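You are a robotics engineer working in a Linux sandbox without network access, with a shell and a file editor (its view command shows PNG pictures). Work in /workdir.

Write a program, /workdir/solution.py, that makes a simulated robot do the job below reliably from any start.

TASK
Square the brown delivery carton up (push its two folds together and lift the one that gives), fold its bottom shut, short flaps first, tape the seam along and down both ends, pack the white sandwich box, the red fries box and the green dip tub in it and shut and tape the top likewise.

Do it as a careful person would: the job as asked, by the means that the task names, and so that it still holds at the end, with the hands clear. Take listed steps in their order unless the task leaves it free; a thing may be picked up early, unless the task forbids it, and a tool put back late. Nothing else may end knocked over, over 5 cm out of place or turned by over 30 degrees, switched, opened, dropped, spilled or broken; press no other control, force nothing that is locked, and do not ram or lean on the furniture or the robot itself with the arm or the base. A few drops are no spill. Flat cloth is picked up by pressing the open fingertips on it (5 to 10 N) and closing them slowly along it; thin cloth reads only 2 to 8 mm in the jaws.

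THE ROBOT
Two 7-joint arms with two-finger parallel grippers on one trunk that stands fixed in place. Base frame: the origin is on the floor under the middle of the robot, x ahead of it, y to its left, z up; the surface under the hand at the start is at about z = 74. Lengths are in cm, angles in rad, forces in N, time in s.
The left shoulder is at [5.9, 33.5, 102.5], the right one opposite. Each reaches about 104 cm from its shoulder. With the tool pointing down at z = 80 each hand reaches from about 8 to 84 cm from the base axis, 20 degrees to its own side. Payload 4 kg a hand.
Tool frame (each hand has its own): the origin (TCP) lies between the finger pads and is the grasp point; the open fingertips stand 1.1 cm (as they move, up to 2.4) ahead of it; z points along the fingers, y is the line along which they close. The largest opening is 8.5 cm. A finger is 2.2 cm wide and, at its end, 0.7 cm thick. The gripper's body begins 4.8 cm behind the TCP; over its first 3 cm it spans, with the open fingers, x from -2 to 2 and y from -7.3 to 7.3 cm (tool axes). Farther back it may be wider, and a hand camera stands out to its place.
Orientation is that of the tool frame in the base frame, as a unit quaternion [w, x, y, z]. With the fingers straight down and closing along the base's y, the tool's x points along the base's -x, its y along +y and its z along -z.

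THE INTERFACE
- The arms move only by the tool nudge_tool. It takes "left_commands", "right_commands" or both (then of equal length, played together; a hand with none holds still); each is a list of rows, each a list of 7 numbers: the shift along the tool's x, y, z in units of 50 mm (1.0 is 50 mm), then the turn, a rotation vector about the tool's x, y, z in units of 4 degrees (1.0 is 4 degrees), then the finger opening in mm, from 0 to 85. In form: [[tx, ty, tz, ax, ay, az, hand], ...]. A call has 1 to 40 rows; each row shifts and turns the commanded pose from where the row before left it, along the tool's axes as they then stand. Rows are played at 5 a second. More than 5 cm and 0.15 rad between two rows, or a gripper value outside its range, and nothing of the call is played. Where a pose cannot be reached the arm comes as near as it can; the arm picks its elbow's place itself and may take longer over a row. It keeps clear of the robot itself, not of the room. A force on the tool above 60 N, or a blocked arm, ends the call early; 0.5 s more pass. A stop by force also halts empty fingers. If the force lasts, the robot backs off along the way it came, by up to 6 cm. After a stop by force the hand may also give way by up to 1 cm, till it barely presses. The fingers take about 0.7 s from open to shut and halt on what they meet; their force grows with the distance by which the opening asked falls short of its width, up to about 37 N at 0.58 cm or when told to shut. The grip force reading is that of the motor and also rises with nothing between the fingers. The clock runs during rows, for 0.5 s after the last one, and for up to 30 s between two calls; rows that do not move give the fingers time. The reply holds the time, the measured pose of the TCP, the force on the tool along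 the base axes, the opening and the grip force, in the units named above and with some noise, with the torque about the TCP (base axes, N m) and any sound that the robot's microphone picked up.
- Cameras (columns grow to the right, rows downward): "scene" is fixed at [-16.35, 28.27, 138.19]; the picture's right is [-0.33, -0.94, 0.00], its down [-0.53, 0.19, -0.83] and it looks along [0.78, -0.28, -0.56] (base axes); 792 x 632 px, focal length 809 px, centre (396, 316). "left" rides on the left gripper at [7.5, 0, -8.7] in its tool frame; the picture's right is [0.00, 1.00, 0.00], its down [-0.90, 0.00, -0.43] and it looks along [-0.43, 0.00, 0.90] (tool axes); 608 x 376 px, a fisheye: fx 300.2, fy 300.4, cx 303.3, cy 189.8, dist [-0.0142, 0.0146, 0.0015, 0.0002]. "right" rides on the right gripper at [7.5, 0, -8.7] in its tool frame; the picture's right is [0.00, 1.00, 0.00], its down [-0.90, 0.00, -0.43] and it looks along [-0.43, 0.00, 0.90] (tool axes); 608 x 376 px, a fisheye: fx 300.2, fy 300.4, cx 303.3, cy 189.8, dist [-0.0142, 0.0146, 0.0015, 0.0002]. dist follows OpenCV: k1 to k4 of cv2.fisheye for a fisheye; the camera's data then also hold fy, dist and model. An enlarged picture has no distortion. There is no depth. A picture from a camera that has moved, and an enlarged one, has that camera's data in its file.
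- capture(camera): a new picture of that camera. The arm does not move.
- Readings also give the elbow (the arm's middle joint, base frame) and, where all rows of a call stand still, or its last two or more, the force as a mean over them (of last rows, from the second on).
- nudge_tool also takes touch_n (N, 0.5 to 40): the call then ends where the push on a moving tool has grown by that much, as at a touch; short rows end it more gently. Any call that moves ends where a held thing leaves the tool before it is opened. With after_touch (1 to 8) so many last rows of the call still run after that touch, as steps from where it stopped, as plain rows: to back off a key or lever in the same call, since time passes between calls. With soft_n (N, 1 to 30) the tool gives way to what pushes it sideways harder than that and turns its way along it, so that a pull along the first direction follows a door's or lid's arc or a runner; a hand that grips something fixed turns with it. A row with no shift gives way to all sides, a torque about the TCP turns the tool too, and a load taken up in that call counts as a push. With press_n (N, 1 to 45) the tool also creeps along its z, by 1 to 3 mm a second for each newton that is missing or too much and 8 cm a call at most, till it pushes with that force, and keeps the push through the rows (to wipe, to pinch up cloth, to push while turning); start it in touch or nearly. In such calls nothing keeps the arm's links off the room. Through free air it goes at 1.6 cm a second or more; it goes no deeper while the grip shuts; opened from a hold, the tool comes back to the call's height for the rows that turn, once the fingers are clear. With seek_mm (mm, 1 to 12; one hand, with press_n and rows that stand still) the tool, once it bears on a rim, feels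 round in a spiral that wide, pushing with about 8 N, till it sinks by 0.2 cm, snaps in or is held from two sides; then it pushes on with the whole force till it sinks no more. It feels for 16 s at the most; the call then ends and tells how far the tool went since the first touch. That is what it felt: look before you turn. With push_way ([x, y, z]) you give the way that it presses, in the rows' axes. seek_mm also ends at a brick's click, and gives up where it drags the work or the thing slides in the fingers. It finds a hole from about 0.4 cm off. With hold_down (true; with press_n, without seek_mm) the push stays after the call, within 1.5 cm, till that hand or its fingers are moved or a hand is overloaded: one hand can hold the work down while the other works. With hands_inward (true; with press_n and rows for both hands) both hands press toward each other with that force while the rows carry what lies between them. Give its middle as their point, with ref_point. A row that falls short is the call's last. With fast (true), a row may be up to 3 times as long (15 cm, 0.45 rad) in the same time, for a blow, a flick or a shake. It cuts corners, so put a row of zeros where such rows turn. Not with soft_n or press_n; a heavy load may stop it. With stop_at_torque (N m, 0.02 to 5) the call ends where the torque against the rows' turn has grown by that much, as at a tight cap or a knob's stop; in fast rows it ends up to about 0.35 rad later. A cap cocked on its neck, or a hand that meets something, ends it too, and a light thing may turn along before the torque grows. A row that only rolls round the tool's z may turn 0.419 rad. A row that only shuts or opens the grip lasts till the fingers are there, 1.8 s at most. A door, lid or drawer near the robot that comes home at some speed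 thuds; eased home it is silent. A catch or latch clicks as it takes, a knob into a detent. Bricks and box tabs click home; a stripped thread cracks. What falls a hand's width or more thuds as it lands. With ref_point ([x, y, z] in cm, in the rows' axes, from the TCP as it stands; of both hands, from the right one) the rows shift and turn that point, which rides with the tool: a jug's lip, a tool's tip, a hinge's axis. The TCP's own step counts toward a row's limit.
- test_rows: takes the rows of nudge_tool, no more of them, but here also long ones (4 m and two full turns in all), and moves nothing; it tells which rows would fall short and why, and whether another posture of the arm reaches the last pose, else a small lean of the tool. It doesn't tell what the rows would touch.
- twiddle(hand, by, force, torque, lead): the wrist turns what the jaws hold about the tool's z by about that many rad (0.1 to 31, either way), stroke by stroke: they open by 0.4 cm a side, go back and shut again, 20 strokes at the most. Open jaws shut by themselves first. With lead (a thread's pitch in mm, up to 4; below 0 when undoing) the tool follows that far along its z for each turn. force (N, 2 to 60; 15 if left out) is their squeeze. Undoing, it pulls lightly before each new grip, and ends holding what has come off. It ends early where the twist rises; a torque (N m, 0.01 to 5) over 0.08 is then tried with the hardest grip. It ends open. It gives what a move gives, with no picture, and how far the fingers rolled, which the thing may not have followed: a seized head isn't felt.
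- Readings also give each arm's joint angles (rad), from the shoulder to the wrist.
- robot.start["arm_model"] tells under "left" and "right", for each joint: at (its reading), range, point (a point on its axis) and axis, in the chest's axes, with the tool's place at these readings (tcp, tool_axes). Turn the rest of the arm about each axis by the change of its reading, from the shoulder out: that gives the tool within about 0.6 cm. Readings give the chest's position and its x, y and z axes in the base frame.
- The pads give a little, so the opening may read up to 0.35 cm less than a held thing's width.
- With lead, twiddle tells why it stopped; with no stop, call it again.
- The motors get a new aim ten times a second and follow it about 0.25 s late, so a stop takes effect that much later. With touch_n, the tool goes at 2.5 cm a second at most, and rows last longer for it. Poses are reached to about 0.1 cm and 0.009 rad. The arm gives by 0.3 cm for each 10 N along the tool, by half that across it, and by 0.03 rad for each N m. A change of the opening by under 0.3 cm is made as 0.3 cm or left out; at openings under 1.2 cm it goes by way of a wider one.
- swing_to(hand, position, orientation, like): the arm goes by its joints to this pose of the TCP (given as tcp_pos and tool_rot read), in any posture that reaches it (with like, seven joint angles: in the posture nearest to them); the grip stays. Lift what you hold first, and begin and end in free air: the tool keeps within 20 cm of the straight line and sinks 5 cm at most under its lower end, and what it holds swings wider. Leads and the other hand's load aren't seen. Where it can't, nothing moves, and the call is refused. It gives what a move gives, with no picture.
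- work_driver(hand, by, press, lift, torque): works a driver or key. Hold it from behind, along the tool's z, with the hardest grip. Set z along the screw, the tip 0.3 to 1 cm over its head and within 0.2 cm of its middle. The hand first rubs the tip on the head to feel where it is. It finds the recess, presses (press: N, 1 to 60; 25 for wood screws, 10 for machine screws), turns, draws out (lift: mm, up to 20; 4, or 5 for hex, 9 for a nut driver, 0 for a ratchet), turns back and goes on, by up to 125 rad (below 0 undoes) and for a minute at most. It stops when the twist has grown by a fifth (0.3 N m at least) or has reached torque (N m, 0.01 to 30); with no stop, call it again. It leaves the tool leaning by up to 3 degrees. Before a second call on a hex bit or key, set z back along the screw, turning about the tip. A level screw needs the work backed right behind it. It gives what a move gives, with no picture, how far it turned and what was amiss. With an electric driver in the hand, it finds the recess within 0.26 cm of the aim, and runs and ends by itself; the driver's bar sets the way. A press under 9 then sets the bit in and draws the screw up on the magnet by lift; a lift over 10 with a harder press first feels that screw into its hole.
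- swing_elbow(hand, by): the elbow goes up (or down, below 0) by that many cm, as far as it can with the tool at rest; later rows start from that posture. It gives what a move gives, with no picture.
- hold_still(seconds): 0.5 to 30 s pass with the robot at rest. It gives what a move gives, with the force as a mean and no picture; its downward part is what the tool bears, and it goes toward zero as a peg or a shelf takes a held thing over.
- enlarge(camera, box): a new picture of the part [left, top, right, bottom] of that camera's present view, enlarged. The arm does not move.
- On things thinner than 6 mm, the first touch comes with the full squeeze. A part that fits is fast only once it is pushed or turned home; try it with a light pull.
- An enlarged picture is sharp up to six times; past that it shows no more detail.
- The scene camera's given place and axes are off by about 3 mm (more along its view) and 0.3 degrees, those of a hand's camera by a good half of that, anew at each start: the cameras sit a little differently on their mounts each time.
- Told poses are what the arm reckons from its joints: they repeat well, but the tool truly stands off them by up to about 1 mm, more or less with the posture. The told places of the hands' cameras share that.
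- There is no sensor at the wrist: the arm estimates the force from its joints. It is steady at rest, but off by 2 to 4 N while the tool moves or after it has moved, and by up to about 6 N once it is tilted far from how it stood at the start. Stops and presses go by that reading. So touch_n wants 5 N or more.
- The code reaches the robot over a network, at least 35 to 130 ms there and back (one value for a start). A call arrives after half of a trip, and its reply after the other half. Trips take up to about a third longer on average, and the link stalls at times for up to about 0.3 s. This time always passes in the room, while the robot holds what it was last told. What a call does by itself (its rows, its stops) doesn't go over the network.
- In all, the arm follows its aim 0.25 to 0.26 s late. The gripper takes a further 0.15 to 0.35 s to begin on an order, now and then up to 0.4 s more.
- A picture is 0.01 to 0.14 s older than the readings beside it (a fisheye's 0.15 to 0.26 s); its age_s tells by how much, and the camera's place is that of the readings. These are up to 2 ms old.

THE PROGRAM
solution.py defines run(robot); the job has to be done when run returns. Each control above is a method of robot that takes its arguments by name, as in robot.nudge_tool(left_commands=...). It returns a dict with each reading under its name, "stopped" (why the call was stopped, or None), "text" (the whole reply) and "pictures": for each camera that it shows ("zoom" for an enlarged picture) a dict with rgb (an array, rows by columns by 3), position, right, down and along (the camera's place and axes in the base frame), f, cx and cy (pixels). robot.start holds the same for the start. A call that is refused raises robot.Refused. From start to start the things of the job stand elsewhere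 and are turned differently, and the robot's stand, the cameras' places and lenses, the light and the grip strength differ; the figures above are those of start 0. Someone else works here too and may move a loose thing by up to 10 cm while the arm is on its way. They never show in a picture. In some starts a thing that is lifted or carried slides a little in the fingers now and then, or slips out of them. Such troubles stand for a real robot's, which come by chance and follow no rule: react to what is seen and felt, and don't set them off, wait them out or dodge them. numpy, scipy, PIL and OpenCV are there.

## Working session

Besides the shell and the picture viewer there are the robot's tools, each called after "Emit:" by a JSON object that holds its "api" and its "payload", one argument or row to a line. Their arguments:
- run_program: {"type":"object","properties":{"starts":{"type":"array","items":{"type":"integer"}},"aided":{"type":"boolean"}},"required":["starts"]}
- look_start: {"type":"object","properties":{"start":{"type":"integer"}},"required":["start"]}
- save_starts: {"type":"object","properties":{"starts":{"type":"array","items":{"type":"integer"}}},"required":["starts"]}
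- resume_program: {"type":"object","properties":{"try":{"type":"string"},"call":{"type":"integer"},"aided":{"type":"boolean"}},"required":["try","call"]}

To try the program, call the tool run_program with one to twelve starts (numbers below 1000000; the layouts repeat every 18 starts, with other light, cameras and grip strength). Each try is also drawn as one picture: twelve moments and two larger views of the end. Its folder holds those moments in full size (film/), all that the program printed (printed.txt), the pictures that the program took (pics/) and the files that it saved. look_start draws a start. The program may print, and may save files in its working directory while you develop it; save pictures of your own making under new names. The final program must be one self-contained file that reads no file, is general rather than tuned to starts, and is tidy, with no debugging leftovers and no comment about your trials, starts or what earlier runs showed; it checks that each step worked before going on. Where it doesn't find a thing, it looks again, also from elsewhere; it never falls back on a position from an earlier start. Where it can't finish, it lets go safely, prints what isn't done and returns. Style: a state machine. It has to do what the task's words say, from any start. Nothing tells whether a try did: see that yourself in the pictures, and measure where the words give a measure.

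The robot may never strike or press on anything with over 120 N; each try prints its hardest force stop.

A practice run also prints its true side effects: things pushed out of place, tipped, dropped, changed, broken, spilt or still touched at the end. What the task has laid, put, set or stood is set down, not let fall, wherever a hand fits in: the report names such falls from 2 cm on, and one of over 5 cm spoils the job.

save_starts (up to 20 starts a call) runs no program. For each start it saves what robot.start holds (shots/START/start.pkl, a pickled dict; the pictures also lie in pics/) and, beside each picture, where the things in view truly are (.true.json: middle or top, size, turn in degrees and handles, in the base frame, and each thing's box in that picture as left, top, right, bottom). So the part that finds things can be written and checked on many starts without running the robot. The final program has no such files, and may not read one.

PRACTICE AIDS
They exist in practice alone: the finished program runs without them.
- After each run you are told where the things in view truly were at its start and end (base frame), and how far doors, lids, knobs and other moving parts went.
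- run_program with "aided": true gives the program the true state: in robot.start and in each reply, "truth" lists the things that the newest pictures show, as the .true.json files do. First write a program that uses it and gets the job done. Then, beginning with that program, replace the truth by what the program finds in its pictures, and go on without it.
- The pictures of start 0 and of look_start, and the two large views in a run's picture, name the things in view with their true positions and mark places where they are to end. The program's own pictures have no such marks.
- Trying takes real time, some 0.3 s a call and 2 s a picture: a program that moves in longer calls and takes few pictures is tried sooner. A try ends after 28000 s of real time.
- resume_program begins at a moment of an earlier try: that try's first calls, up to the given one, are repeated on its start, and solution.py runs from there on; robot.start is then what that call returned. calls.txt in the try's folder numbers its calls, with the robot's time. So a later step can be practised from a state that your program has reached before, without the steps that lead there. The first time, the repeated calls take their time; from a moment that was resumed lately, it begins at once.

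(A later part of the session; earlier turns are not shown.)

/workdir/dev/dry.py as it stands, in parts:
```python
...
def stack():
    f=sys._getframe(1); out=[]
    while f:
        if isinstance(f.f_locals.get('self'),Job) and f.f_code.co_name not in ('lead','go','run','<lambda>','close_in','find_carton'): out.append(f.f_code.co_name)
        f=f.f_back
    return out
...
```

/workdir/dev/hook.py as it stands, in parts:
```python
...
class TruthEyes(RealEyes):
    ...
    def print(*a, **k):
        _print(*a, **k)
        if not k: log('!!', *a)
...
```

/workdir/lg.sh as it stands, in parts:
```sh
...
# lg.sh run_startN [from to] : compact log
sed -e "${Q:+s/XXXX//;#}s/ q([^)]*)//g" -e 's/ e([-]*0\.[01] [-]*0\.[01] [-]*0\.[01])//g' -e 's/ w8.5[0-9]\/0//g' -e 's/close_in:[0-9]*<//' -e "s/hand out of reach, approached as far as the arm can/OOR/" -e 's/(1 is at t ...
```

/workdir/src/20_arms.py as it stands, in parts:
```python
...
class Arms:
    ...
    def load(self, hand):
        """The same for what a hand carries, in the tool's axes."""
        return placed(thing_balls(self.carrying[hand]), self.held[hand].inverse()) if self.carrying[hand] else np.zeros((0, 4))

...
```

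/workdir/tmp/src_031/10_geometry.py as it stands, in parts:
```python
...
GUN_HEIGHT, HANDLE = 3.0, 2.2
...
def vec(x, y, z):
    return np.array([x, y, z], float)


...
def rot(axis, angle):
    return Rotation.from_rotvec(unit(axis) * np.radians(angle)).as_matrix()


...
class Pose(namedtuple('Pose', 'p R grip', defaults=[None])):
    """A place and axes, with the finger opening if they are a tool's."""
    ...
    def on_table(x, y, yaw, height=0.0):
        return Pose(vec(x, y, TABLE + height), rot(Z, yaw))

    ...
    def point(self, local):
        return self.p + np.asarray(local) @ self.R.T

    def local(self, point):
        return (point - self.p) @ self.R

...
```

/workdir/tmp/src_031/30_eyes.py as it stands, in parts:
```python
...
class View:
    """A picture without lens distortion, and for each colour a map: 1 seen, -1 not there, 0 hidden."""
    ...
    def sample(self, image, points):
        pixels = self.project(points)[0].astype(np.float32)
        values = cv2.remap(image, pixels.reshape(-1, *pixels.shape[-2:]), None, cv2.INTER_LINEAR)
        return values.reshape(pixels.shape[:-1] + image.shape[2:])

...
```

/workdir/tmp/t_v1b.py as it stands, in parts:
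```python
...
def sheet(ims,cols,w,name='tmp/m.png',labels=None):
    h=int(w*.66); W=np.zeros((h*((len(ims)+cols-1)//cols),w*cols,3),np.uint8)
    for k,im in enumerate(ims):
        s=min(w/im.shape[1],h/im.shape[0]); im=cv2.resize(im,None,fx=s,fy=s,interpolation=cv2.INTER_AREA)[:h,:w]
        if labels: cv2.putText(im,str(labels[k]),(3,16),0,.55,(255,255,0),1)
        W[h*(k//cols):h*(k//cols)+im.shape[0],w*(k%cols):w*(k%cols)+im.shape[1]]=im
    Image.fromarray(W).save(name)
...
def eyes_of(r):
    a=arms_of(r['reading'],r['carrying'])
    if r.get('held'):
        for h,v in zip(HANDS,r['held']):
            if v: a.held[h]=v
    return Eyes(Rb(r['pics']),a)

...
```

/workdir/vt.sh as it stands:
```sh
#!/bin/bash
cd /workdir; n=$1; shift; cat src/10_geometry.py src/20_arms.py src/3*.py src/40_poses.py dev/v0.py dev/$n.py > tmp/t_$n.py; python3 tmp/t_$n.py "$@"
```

```bash
cd /workdir && ls runs | tr '\n' ' ' | cut -c1-1500; echo; python3 - <<'P'
import pickle,glob
for run in ('028_start16','028_start7'):
    fs=sorted(glob.glob(f'runs/{run}/look_*_gun.pkl'))
    for f in fs:
        r=pickle.load(open(f,'rb')); print(f, r['truth'].get('red tape gun'), 'red tape gun' in r['fresh'])
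P
grep -h -B3 -A3 "slipped" runs/028_start16/log.txt runs/028_start7/log.txt | cut -c1-260
```

```text
002_start4 003_start4 004_start4 005_start12 005_start14 006_start14 007_start12 008_start12 008_start5 009_start12 009_start14 010_start12 011_start12 012_start12 013_start12 014_start12 015_start12 016_start12 017_start12 018_start12 019_start12 020_start12 021_start12 022_start12 023_start0 023_start12 023_start4 024_start1 024_start10 024_start12 024_start15 024_start17 024_start2 024_start4 024_start5 024_start7 025_start7 026_start12 028_start0 028_start11 028_start13 028_start14 028_start15 028_start16 028_start2 028_start3 028_start6 028_start7 028_start8 028_start9 029_start0 029_start1 029_start10 029_start11 029_start13 029_start16 029_start17 029_start3 029_start4 029_start5 029_start6 029_start7 030_start7 031_start3 

runs/028_start16/look_0120_gun.pkl {'name': 'red tape gun', 'centre': [92.9, -40.0, 76.9], 'size': [30.7, 12.5, 5.8], 'yaw': 45.0, 'tilt': 0, 'foot_top_z': [74.0, 79.8], 'handles': [[87.5, -47.8, 76.9]]} True
runs/028_start16/look_0250_gun.pkl {'name': 'red tape gun', 'centre': [93.5, -38.7, 76.9], 'size': [30.7, 12.5, 5.8], 'yaw': 37.0, 'tilt': 0, 'foot_top_z': [74.0, 79.8], 'handles': [[87.1, -45.8, 76.9]]} True
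runs/028_start16/look_0441_gun.pkl {'name': 'red tape gun', 'centre': [93.5, -38.7, 76.9], 'size': [30.7, 12.5, 5.8], 'yaw': 37.0, 'tilt': 0, 'foot_top_z': [74.0, 79.8], 'handles': [[87.1, -45.8, 76.9]]} True
runs/028_start16/look_0460_gun.pkl {'name': 'red tape gun', 'centre': [89.3, -62.2, 76.7], 'size': [30.7, 12.5, 5.8], 'yaw': 156.0, 'tilt': 176, 'foot_top_z': [72.5, 80.9], 'handles': [[97.1, -67.6, 76.0]]} True
runs/028_start16/look_0464_gun.pkl {'name': 'red tape gun', 'centre': [89.3, -62.2, 76.7], 'size': [30.7, 12.5, 5.8], 'yaw': 156.0, 'tilt': 176, 'foot_top_z': [72.5, 80.9], 'handles': [[97.1, -67.6, 76.0]]} False
runs/028_start16/look_0468_gun.pkl {'name': 'red tape gun', 'centre': [89.3, -62.2, 76.7], 'size': [30.7, 12.5, 5.8], 'yaw': 156.0, 'tilt': 176, 'foot_top_z': [72.5, 80.9], 'handles': [[97.1, -67.6, 76.0]]} False
runs/028_start16/look_0472_gun.pkl {'name': 'red tape gun', 'centre': [89.3, -62.2, 76.7], 'size': [30.7, 12.5, 5.8], 'yaw': 156.0, 'tilt': 176, 'foot_top_z': [72.5, 80.9], 'handles': [[97.1, -67.6, 76.0]]} True
runs/028_start16/look_0480_gun.pkl {'name': 'red tape gun', 'centre': [89.3, -62.2, 76.7], 'size': [30.7, 12.5, 5.8], 'yaw': 156.0, 'tilt': 176, 'foot_top_z': [72.5, 80.9], 'handles': [[97.1, -67.6, 76.0]]} True
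runs/028_start16/look_0484_gun.pkl {'name': 'red tape gun', 'centre': [89.3, -62.2, 76.7], 'size': [30.7, 12.5, 5.8], 'yaw': 156.0, 'tilt': 176, 'foot_top_z': [72.5, 80.9], 'handles': [[97.1, -67.6, 76.0]]} False
runs/028_start16/look_0488_gun.pkl {'name': 'red tape gun', 'centre': [89.3, -62.2, 76.7], 'size': [30.7, 12.5, 5.8], 'yaw': 156.0, 'tilt': 176, 'foot_top_z': [72.5, 80.9], 'handles': [[97.1, -67.6, 76.0]]} False
runs/028_start16/look_0492_gun.pkl {'name': 'red tape gun', 'centre': [89.3, -62.2, 76.7], 'size': [30.7, 12.5, 5.8], 'yaw': 156.0, 'tilt': 176, 'foot_top_z': [72.5, 80.9], 'handles': [[97.1, -67.6, 76.0]]} True
runs/028_start16/look_0500_gun.pkl {'name': 'red tape gun', 'centre': [89.3, -62.2, 76.7], 'size': [30.7, 12.5, 5.8], 'yaw': 156.0, 'tilt': 176, 'foot_top_z': [72.5, 80.9], 'handles': [[97.1, -67.6, 76.0]]} True
runs/028_start16/look_0504_gun.pkl {'name': 'red tape gun', 'centre': [89.3, -62.2, 76.7], 'size': [30.7, 12.5, 5.8], 'yaw': 156.0, 'tilt': 176, 'foot_top_z': [72.5, 80.9], 'handles': [[97.1, -67.6, 76.0]]} True
runs/028_start16/look_0508_gun.pkl {'name': 'red tape gun', 'centre': [89.3, -62.2, 76.7], 'size': [30.7, 12.5, 5.8], 'yaw': 156.0, 'tilt': 176, 'foot_top_z': [72.5, 80.9], 'handles': [[97.1, -67.6, 76.0]]} False
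runs/028_start16/look_0512_gun.pkl {'name': 'red tape gun', 'centre': [89.3, -62.2, 76.7], 'size': [30.7, 12.5, 5.8], 'yaw': 156.0, 'tilt': 176, 'foot_top_z': [72.5, 80.9], 'handles': [[97.1, -67.6, 76.0]]} True
runs/028_start16/look_0520_gun.pkl {'name': 'red tape gun', 'centre': [89.3, -62.2, 76.7], 'size': [30.7, 12.5, 5.8], 'yaw': 156.0, 'tilt': 176, 'foot_top_z': [72.5, 80.9], 'handles': [[97.1, -67.6, 76.0]]} True
runs/028_start16/look_0524_gun.pkl {'name': 'red tape gun', 'centre': [89.3, -62.2, 76.7], 'size': [30.7, 12.5, 5.8], 'yaw': 156.0, 'tilt': 176, 'foot_top_z': [72.5, 80.9], 'handles': [[97.1, -67.6, 76.0]]} False
runs/028_start16/look_0528_gun.pkl {'name': 'red tape gun', 'centre': [89.3, -62.2, 76.7], 'size': [30.7, 12.5, 5.8], 'yaw': 156.0, 'tilt': 176, 'foot_top_z': [72.5, 80.9], 'handles': [[97.1, -67.6, 76.0]]} False
runs/028_start16/look_0532_gun.pkl {'name': 'red tape gun', 'centre': [89.3, -62.2, 76.7], 'size': [30.7, 12.5, 5.8], 'yaw': 156.0, 'tilt': 176, 'foot_top_z': [72.5, 80.9], 'handles': [[97.1, -67.6, 76.0]]} True
runs/028_start7/look_0101_gun.pkl {'name': 'red tape gun', 'centre': [66.6, -64.2, 76.9], 'size': [30.7, 12.5, 5.8], 'yaw': -13.0, 'tilt': 0, 'foot_top_z': [74.0, 79.8], 'handles': [[57.1, -63.8, 76.9]]} True
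runs/028_start7/look_0121_gun.pkl {'name': 'red tape gun', 'centre': [80.6, -60.3, 76.9], 'size': [30.7, 12.5, 5.8], 'yaw': 89.0, 'tilt': 0, 'foot_top_z': [74.0, 79.8], 'handles': [[82.2, -69.6, 76.9]]} True
runs/028_start7/look_0125_gun.pkl {'name': 'red tape gun', 'centre': [80.6, -60.3, 76.9], 'size': [30.7, 12.5, 5.8], 'yaw': 89.0, 'tilt': 0, 'foot_top_z': [74.0, 79.8], 'handles': [[82.2, -69.6, 76.9]]} True
runs/028_start7/look_0135_gun.pkl {'name': 'red tape gun', 'centre': [80.6, -60.3, 76.9], 'size': [30.7, 12.5, 5.8], 'yaw': 89.0, 'tilt': 0, 'foot_top_z': [74.0, 79.8], 'handles': [[82.2, -69.6, 76.9]]} True
runs/028_start7/look_0146_gun.pkl {'name': 'red tape gun', 'centre': [80.6, -60.3, 76.9], 'size': [30.7, 12.5, 5.8], 'yaw': 89.0, 'tilt': 0, 'foot_top_z': [74.0, 79.8], 'handles': [[82.2, -69.6, 76.9]]} True
runs/028_start7/look_0156_gun.pkl {'name': 'red tape gun', 'centre': [80.6, -60.3, 76.9], 'size': [30.7, 12.5, 5.8], 'yaw': 89.0, 'tilt': 0, 'foot_top_z': [74.0, 79.8], 'handles': [[82.2, -69.6, 76.9]]} True
[298] 596s rise:70<pick:468 |r p(-27.8 -8.3 26.8) e(-0.0 -0.1 20.1) F(-1 1 -2) w5.52/21 q(0.3 0.5 -0.6 1.4 0.3 1.2 -0.3) => lw=90 d(-0.1 -0.1) -1 t90 in(0.9 0.1 1.5)
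[299] 598s close_in:87<find_carton:107 |r p(-18.8 -5.7 30.3) e(9.0 2.5 3.6) F(-2 0 0) w5.12/0 q(0.2 0.5 -0.6 1.3 0.3 1.3 -0.1) STOP stopped in row 5 (right hand): the held thing left the tool; the commanded pose is now the measured one ['heard: thud'] => lw=90
   SLIDE sandwich box (0.8 0.0 1.5) -> (-2.0 -1.5 27.3)
!! pack: the sandwich box slipped out of the fingers
[300] 599s back_off:78<recover:34 |l p(-70.1 12.0 36.0) e(0.0 0.0 0.0) F(1 -1 0) w7.00/0 q(-0.6 0.0 -0.1 1.7 -0.1 1.2 0.5) => lw=90 d(-0.1 -0.1) -1 t90
[301] 601s back_off:79<recover:34 |l p(-70.5 11.4 39.5) e(-0.3 -0.6 3.5) F(1 -1 -1) w7.00/0 q(-0.6 -0.0 -0.1 1.6 -0.1 1.3 0.5)
[302] 603s back_off:78<recover:34 |r p(-18.8 -5.7 30.3) e(-0.0 -0.0 0.0) F(-2 -0 0) w6.12/0 q(0.2 0.5 -0.6 1.3 0.3 1.3 -0.2)
--
[450] 902s close_in:87<find_carton:107 swing_to |r p(24.1 4.0 51.7) e(-8.6 -0.2 5.9) F(-1 -0 -5) w2.20/37 q(-0.6 0.7 -0.9 0.8 0.0 1.0 -0.6) like(0.0 -0.0 0.0 0.0 -0.0 -0.0 0.0) => lw=90 ltf=86 ftf=40 Ktf=40 rtf=86 d(-0.3 -0.4) -0 t90 in(-4.2 1.8 4.5)
[451] 905s close_in:87<find_carton:107 swing_to |r p(21.9 -0.7 58.7) e(-2.2 -4.6 7.0) F(-1 -0 -5) w2.20/37 q(-0.6 0.7 -1.3 0.7 0.5 1.2 0.3) like(0.0 -0.0 0.1 0.0 -0.1 -0.0 0.0) => lw=90 ltf=86 ftf=40 Ktf=40 rtf=86 d(-0.3 -0.4) -0 t90 in(-4.3 1.7 4.4)
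[452] 907s close_in:87<find_carton:107 swing_to |r p(27.8 0.1 45.3) e(5.9 0.8 -13.4) F(-3 -4 13) q(-0.7 1.0 -1.4 0.6 0.5 1.2 0.5) like(0.0 -0.3 0.1 0.0 -0.1 -0.0 -0.1) STOP stopped (right hand): the held thing left the tool; the commanded pose is now the measu
!! tape: the tape gun slipped out of the fingers
[453] 908s back_off:78<recover:34 |l p(-5.5 -0.0 24.3) e(-0.0 -0.0 0.0) F(1 -1 -0) w8.48/0 q(0.8 0.6 0.4 1.5 -1.0 0.6 1.1)
[454] 910s back_off:79<recover:34 |l p(-7.1 -0.0 27.3) e(-1.7 0.0 3.0) F(2 -1 -0) w8.48/0 q(0.8 0.6 0.4 1.5 -0.9 0.6 1.0)
[455] 912s back_off:78<recover:34 |r p(28.0 0.2 43.8) e(0.2 0.0 -1.5) F(-1 -1 -2) w1.00/0 q(-0.6 1.0 -1.3 0.6 0.5 1.2 0.5)
--
[111] 252s close_in:87<find_carton:107 swing_to |r p(19.8 -5.2 65.2) e(-6.9 -2.0 9.6) F(0 0 -4) w2.21/38 q(-0.6 0.2 -0.1 1.0 -0.8 1.2 0.7) like(0.0 -0.0 0.0 0.0 -0.0 0.0 0.0) => Kbf=40 rbf=87 fbf=40 lbf=87 lw=89 d(0.1 -0.4) -0 t90 in(-4.3 1.7 4.5)
[112] 254s close_in:87<find_carton:107 swing_to |r p(29.9 0.0 39.8) e(10.1 5.3 -25.4) F(-0 2 -1) q(-0.6 0.7 -0.2 0.9 -0.6 1.2 0.9) like(-0.0 -0.0 -0.0 0.0 0.0 -0.0 -0.0) STOP stopped (right hand): the held thing left the tool; the commanded pose is now the mea
   SLIDE tape gun (-4.3 1.7 4.5) -> (-21.5 23.3 22.4)
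!! tape: the tape gun slipped out of the fingers
[113] 256s back_off:78<recover:34 |l p(-5.5 -0.0 32.6) e(-0.0 -0.0 0.0) F(-1 -1 -2) w8.48/0 q(0.3 0.7 -0.6 1.2 0.0 0.8 0.5) => Kbf=40 rbf=87 fbf=40 lbf=87 lw=89 d(0.1 -0.4) -0 t90
[114] 258s back_off:79<recover:34 |l p(-7.2 -0.0 35.6) e(-1.7 -0.0 3.0) F(0 -1 -2) w8.48/0 q(0.3 0.6 -0.6 1.1 -0.0 0.8 0.5)
[115] 259s back_off:78<recover:34 |r p(29.8 0.0 40.0) e(-0.1 0.0 0.2) F(0 2 1) w0.99/0 q(-0.6 0.7 -0.2 0.9 -0.6 1.2 0.9)
```

```bash
cd /workdir && cat dev/v17.py; grep -l "slipped" runs/*/log.txt; grep -h "SLIDE\|slipped" runs/029*/log.txt | head -40
```

```text
ims=[];lab=[]
for f in sys.argv[2:]:
    r=load(f)
    for c in sys.argv[1].split(','):
        if c in r['pics']: ims.append(r['pics'][c]['rgb']); lab.append(f.split('/')[1][4:]+' '+f.split('_')[-2]+' '+c)
sheet(ims,2 if len(ims)<5 else 3 if len(ims)<10 else 4,700 if len(ims)<5 else 500 if len(ims)<10 else 380,labels=lab)
runs/024_start10/log.txt
runs/024_start2/log.txt
runs/028_start14/log.txt
runs/028_start16/log.txt
runs/028_start7/log.txt
runs/029_start10/log.txt
runs/029_start13/log.txt
runs/029_start7/log.txt
   SLIDE tape gun (-4.9 1.8 5.0) -> (-4.3 1.7 5.4)
   SLIDE tape gun (-4.3 1.7 5.4) -> (-4.7 1.7 5.2)
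   SLIDE sandwich box (-0.4 -0.0 1.4) -> (-2.8 0.4 13.4)
!! pack: the sandwich box slipped out of the fingers
   SLIDE dip tub (-0.8 -0.0 0.9) -> (-25.1 -0.7 14.0)
!! pack: the dip tub slipped out of the fingers
   SLIDE tape gun (-3.7 1.7 5.9) -> (-4.0 1.7 5.7)
   SLIDE tape gun (-3.6 1.8 3.9) -> (-3.7 1.8 4.9)
   SLIDE sandwich box (1.4 -0.1 1.5) -> (0.4 -0.0 12.3)
!! pack: the sandwich box slipped out of the fingers
   SLIDE fries box (1.1 -0.1 1.4) -> (-0.7 -1.0 27.8)
!! pack: the fries box slipped out of the fingers
   SLIDE fries box (0.8 0.1 1.3) -> (0.4 0.2 3.9)
   SLIDE fries box (0.4 0.2 3.9) -> (0.8 0.1 3.7)
   SLIDE tape gun (-4.3 1.7 4.4) -> (-4.7 1.8 4.8)
   SLIDE tape gun (-4.1 1.8 4.4) -> (-3.6 1.8 4.9)
   SLIDE tape gun (-4.0 1.9 4.1) -> (-4.3 1.6 4.3)
   SLIDE fries box (0.1 3.0 3.4) -> (-0.8 2.8 23.3)
   SLIDE fries box (-0.8 2.8 23.3) -> (-7.3 -48.2 21.2)
   SLIDE fries box (-7.3 -48.2 21.2) -> (-6.2 -47.8 7.6)
   SLIDE fries box (-6.2 -47.8 7.6) -> (-5.6 -47.8 1.1)
   SLIDE fries box (-5.6 -47.8 1.1) -> (-5.6 -43.2 0.6)
!! pack: the sandwich box slipped out of the fingers
```

```bash
cd /workdir && ./vt.sh v17 right runs/028_start16/look_0460_gun.pkl runs/028_start16/look_0472_gun.pkl runs/028_start16/look_0441_gun.pkl runs/028_start7/look_0121_gun.pkl
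```

```text
(no output)
```

View /workdir/tmp/m.png

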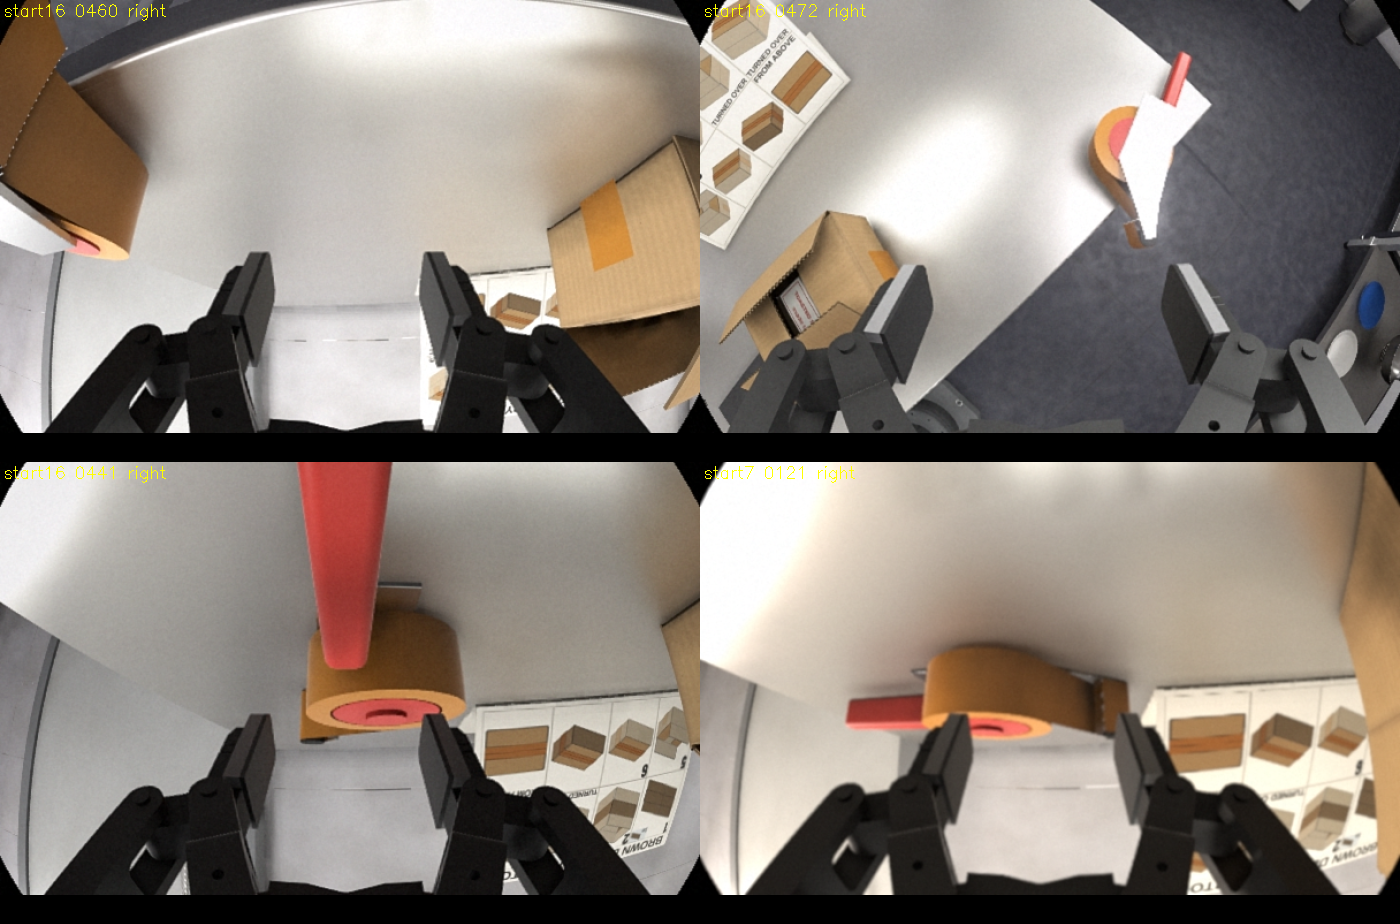

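```bash
cd /workdir && cat > dev/v22.py <<'P'
ims=[]
for f in sys.argv[1:]:
    r=load(f); e=eyes_of(r); t=r['truth']['red tape gun']
    G=Pose.on_table(*t['centre'][:2],t['yaw'],GUN_HEIGHT)@Pose(0*X,rot(X,180 if t['tilt']>90 else 0))@Pose(vec(3.65,.9,0),np.eye(3))
    print(G.local(np.array(t['handles'][0])))
    v=View(r['pics']['right'],e.arms)
    for z in (-2.9,0):
        xs,ys=np.meshgrid(np.arange(-22,14,.05),np.arange(-10,10,.05))
        im=v.sample(v.rgb,G.point(np.stack([xs,ys,np.full_like(xs,z)],-1))).copy()
        for x in range(-20,14,2): cv2.line(im,(int((x+22)*20),0),(int((x+22)*20),400 if x%10==0 else 12),(0,0,255),1)
        for y in range(-10,10,2): cv2.line(im,(0,int((y+10)*20)),(720 if y==0 else 12,int((y+10)*20)),(0,0,255),1)
        ims.append(im)
sheet(ims,2,720)
P
./vt.sh v22 runs/028_start16/look_0472_gun.pkl runs/028_start16/look_0480_gun.pkl
```

```text
[-12.97  -2.66   1.  ]
[-12.97  -2.66   1.  ]
```

View /workdir/tmp/m.png

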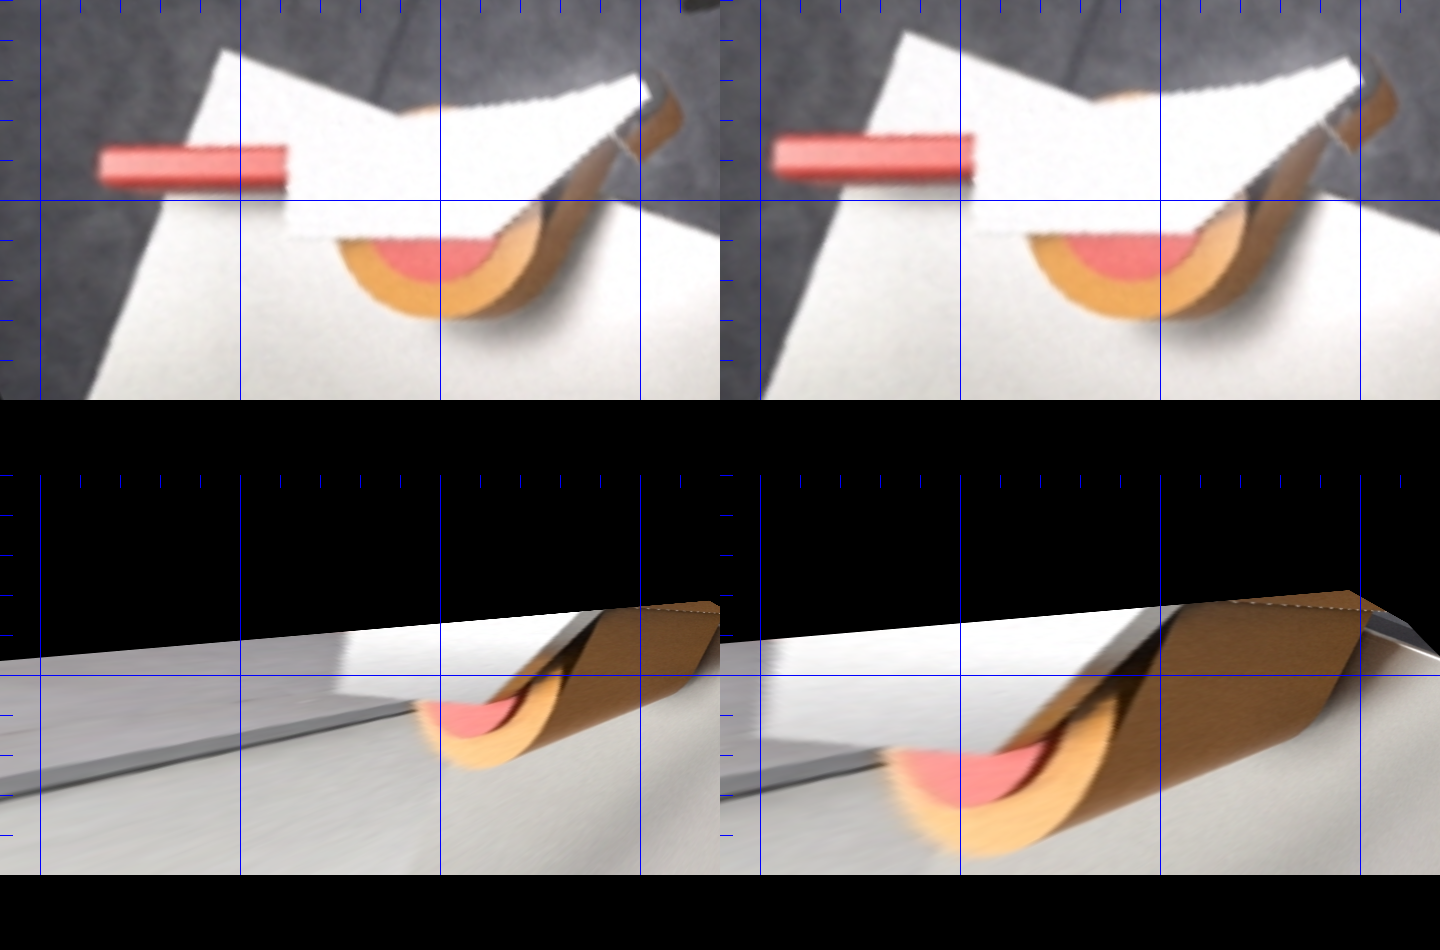

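```bash
cd /workdir && for r in 024_start10 024_start2 028_start14 028_start16 028_start7 029_start10 029_start13 029_start7; do echo == $r; grep -B12 "slipped" runs/$r/log.txt | grep "^\[\|!!" | grep -n "" | sed -E 's/ e\([^)]*\)//; s/ q\([^)]*\)//; s/=>.*//; s/like\([^)]*\)//; s/stopped.*held/held/; s/; the commanded.*//' | cut -c1-120 | awk '/fetch_gun|pick|STOP|!!/' | tail -5; done
```

```text
== 024_start10
17:[335] 665s fetch_gun:300 |r p(35.5 10.1 3.0) F(0 -4 -2) w5.52/0
18:[336] 667s fetch_gun:301 |r p(35.5 10.1 3.0) F(1 -2 -2) w2.20/33
19:[337] 669s fetch_gun:306 |r p(35.5 10.2 5.1) F(-0 -3 -6) w2.20/34 
20:[339] 670s rise:67<fetch_gun:307 |r p(34.7 9.5 12.2) F(1 -4 -0) STOP held thing left the tool
21:!! fetch_gun: the tape gun slipped out of the fingers
== 024_start2
1:[116] 250s close_in:84<fetch_gun:298 |r p(31.6 -5.3 10.1) F(1 -1 -1) w5.56/0 
2:[120] 255s fetch_gun:300 |r p(31.6 -5.3 3.0) F(2 1 -1) w5.60/0 
3:[122] 257s fetch_gun:301 |r p(31.6 -5.3 3.0) F(1 0 1) 
4:!! fetch_gun: the tape gun slipped out of the fingers
== 028_start14
4:[298] 620s pick:461<pass_on:435 |l p(-26.4 30.8 4.3) F(-0 -1 -0) w7.79/0
5:[299] 622s pick:462<pass_on:435 |l p(-26.3 30.8 4.4) F(1 -1 0) w5.35/15
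6:[300] 623s pick:467<pass_on:435 |l p(-26.3 30.8 6.4) F(0 -0 -1) w5.35/15 
7:[301] 625s rise:70<pick:468 |l p(-26.3 30.8 12.5) F(1 -1 -1) w4.91/0 STOP held thing left the tool
8:!! pack: the fries box slipped out of the fingers
== 028_start16
11:!! pack: the sandwich box slipped out of the fingers
12:[443] 882s fetch_gun:305 |r p(37.6 4.9 3.0) F(-3 -1 -0) w2.20/37
13:[444] 884s fetch_gun:310 |r p(34.1 2.5 6.0) F(-1 -2 -5) w2.20/37 
22:[452] 907s close_in:87<find_carton:107 swing_to |r p(27.8 0.1 45.3) F(-3 -4 13)  STOP held thing left the tool
23:!! tape: the tape gun slipped out of the fingers
== 028_start7
1:[104] 233s fetch_gun:310 |r p(40.4 -20.1 6.0) F(-1 1 -4) w2.21/39 
10:[112] 254s close_in:87<find_carton:107 swing_to |r p(29.9 0.0 39.8) F(-0 2 -1)  STOP held thing left the tool
11:!! tape: the tape gun slipped out of the fingers
== 029_start10
16:[278] 581s pick:523<pack:463 |r p(-44.1 7.0 4.3) F(-0 -2 1) w5.12/13
17:[279] 582s pick:527<pack:463 |r p(-44.1 7.1 6.3) F(-0 -3 -1) w5.12/13 
18:[280] 584s rise:118<pick:528 |r p(-44.0 7.1 26.2) F(-0 -3 -1) w5.12/13
19:[281] 586s close_in:137<find_carton:157 |r p(-38.1 6.3 27.9) F(-2 -2 0) w4.68/0 STOP held thing left the tool
20:!! pack: the dip tub slipped out of the fingers
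== 029_start13
16:[268] 564s pick:523<pack:463 |r p(-33.1 -4.2 4.5) F(-0 1 3) w5.32/24
17:[269] 565s pick:527<pack:463 |r p(-33.1 -4.2 6.4) F(-1 -1 0) w5.32/25 
18:[270] 567s rise:118<pick:528 |r p(-33.1 -4.2 26.4) F(-1 -0 0) w5.32/24 
19:[271] 570s close_in:137<find_carton:157 |r p(-17.8 -3.0 29.8) F(1 0 -0) w4.65/0 STOP held thing left the tool
20:!! pack: the fries box slipped out of the fingers
== 029_start7
6:[242] 506s pick:521<pass_on:496 |l p(-18.8 41.9 9.7) F(1 -1 -1) w7.84/0
7:[243] 507s pick:522<pass_on:496 |l p(-18.8 42.0 4.8) F(1 -2 1) w7.84/0
8:[244] 509s pick:523<pass_on:496 |l p(-18.8 42.0 4.9) F(-2 -1 2) w6.75/32
9:[245] 511s pick:527<pass_on:496 |l p(-18.8 42.0 6.7) F(-1 1 -2) w5.04/0 STOP held thing left the tool
10:!! pack: the sandwich box slipped out of the fingers
```

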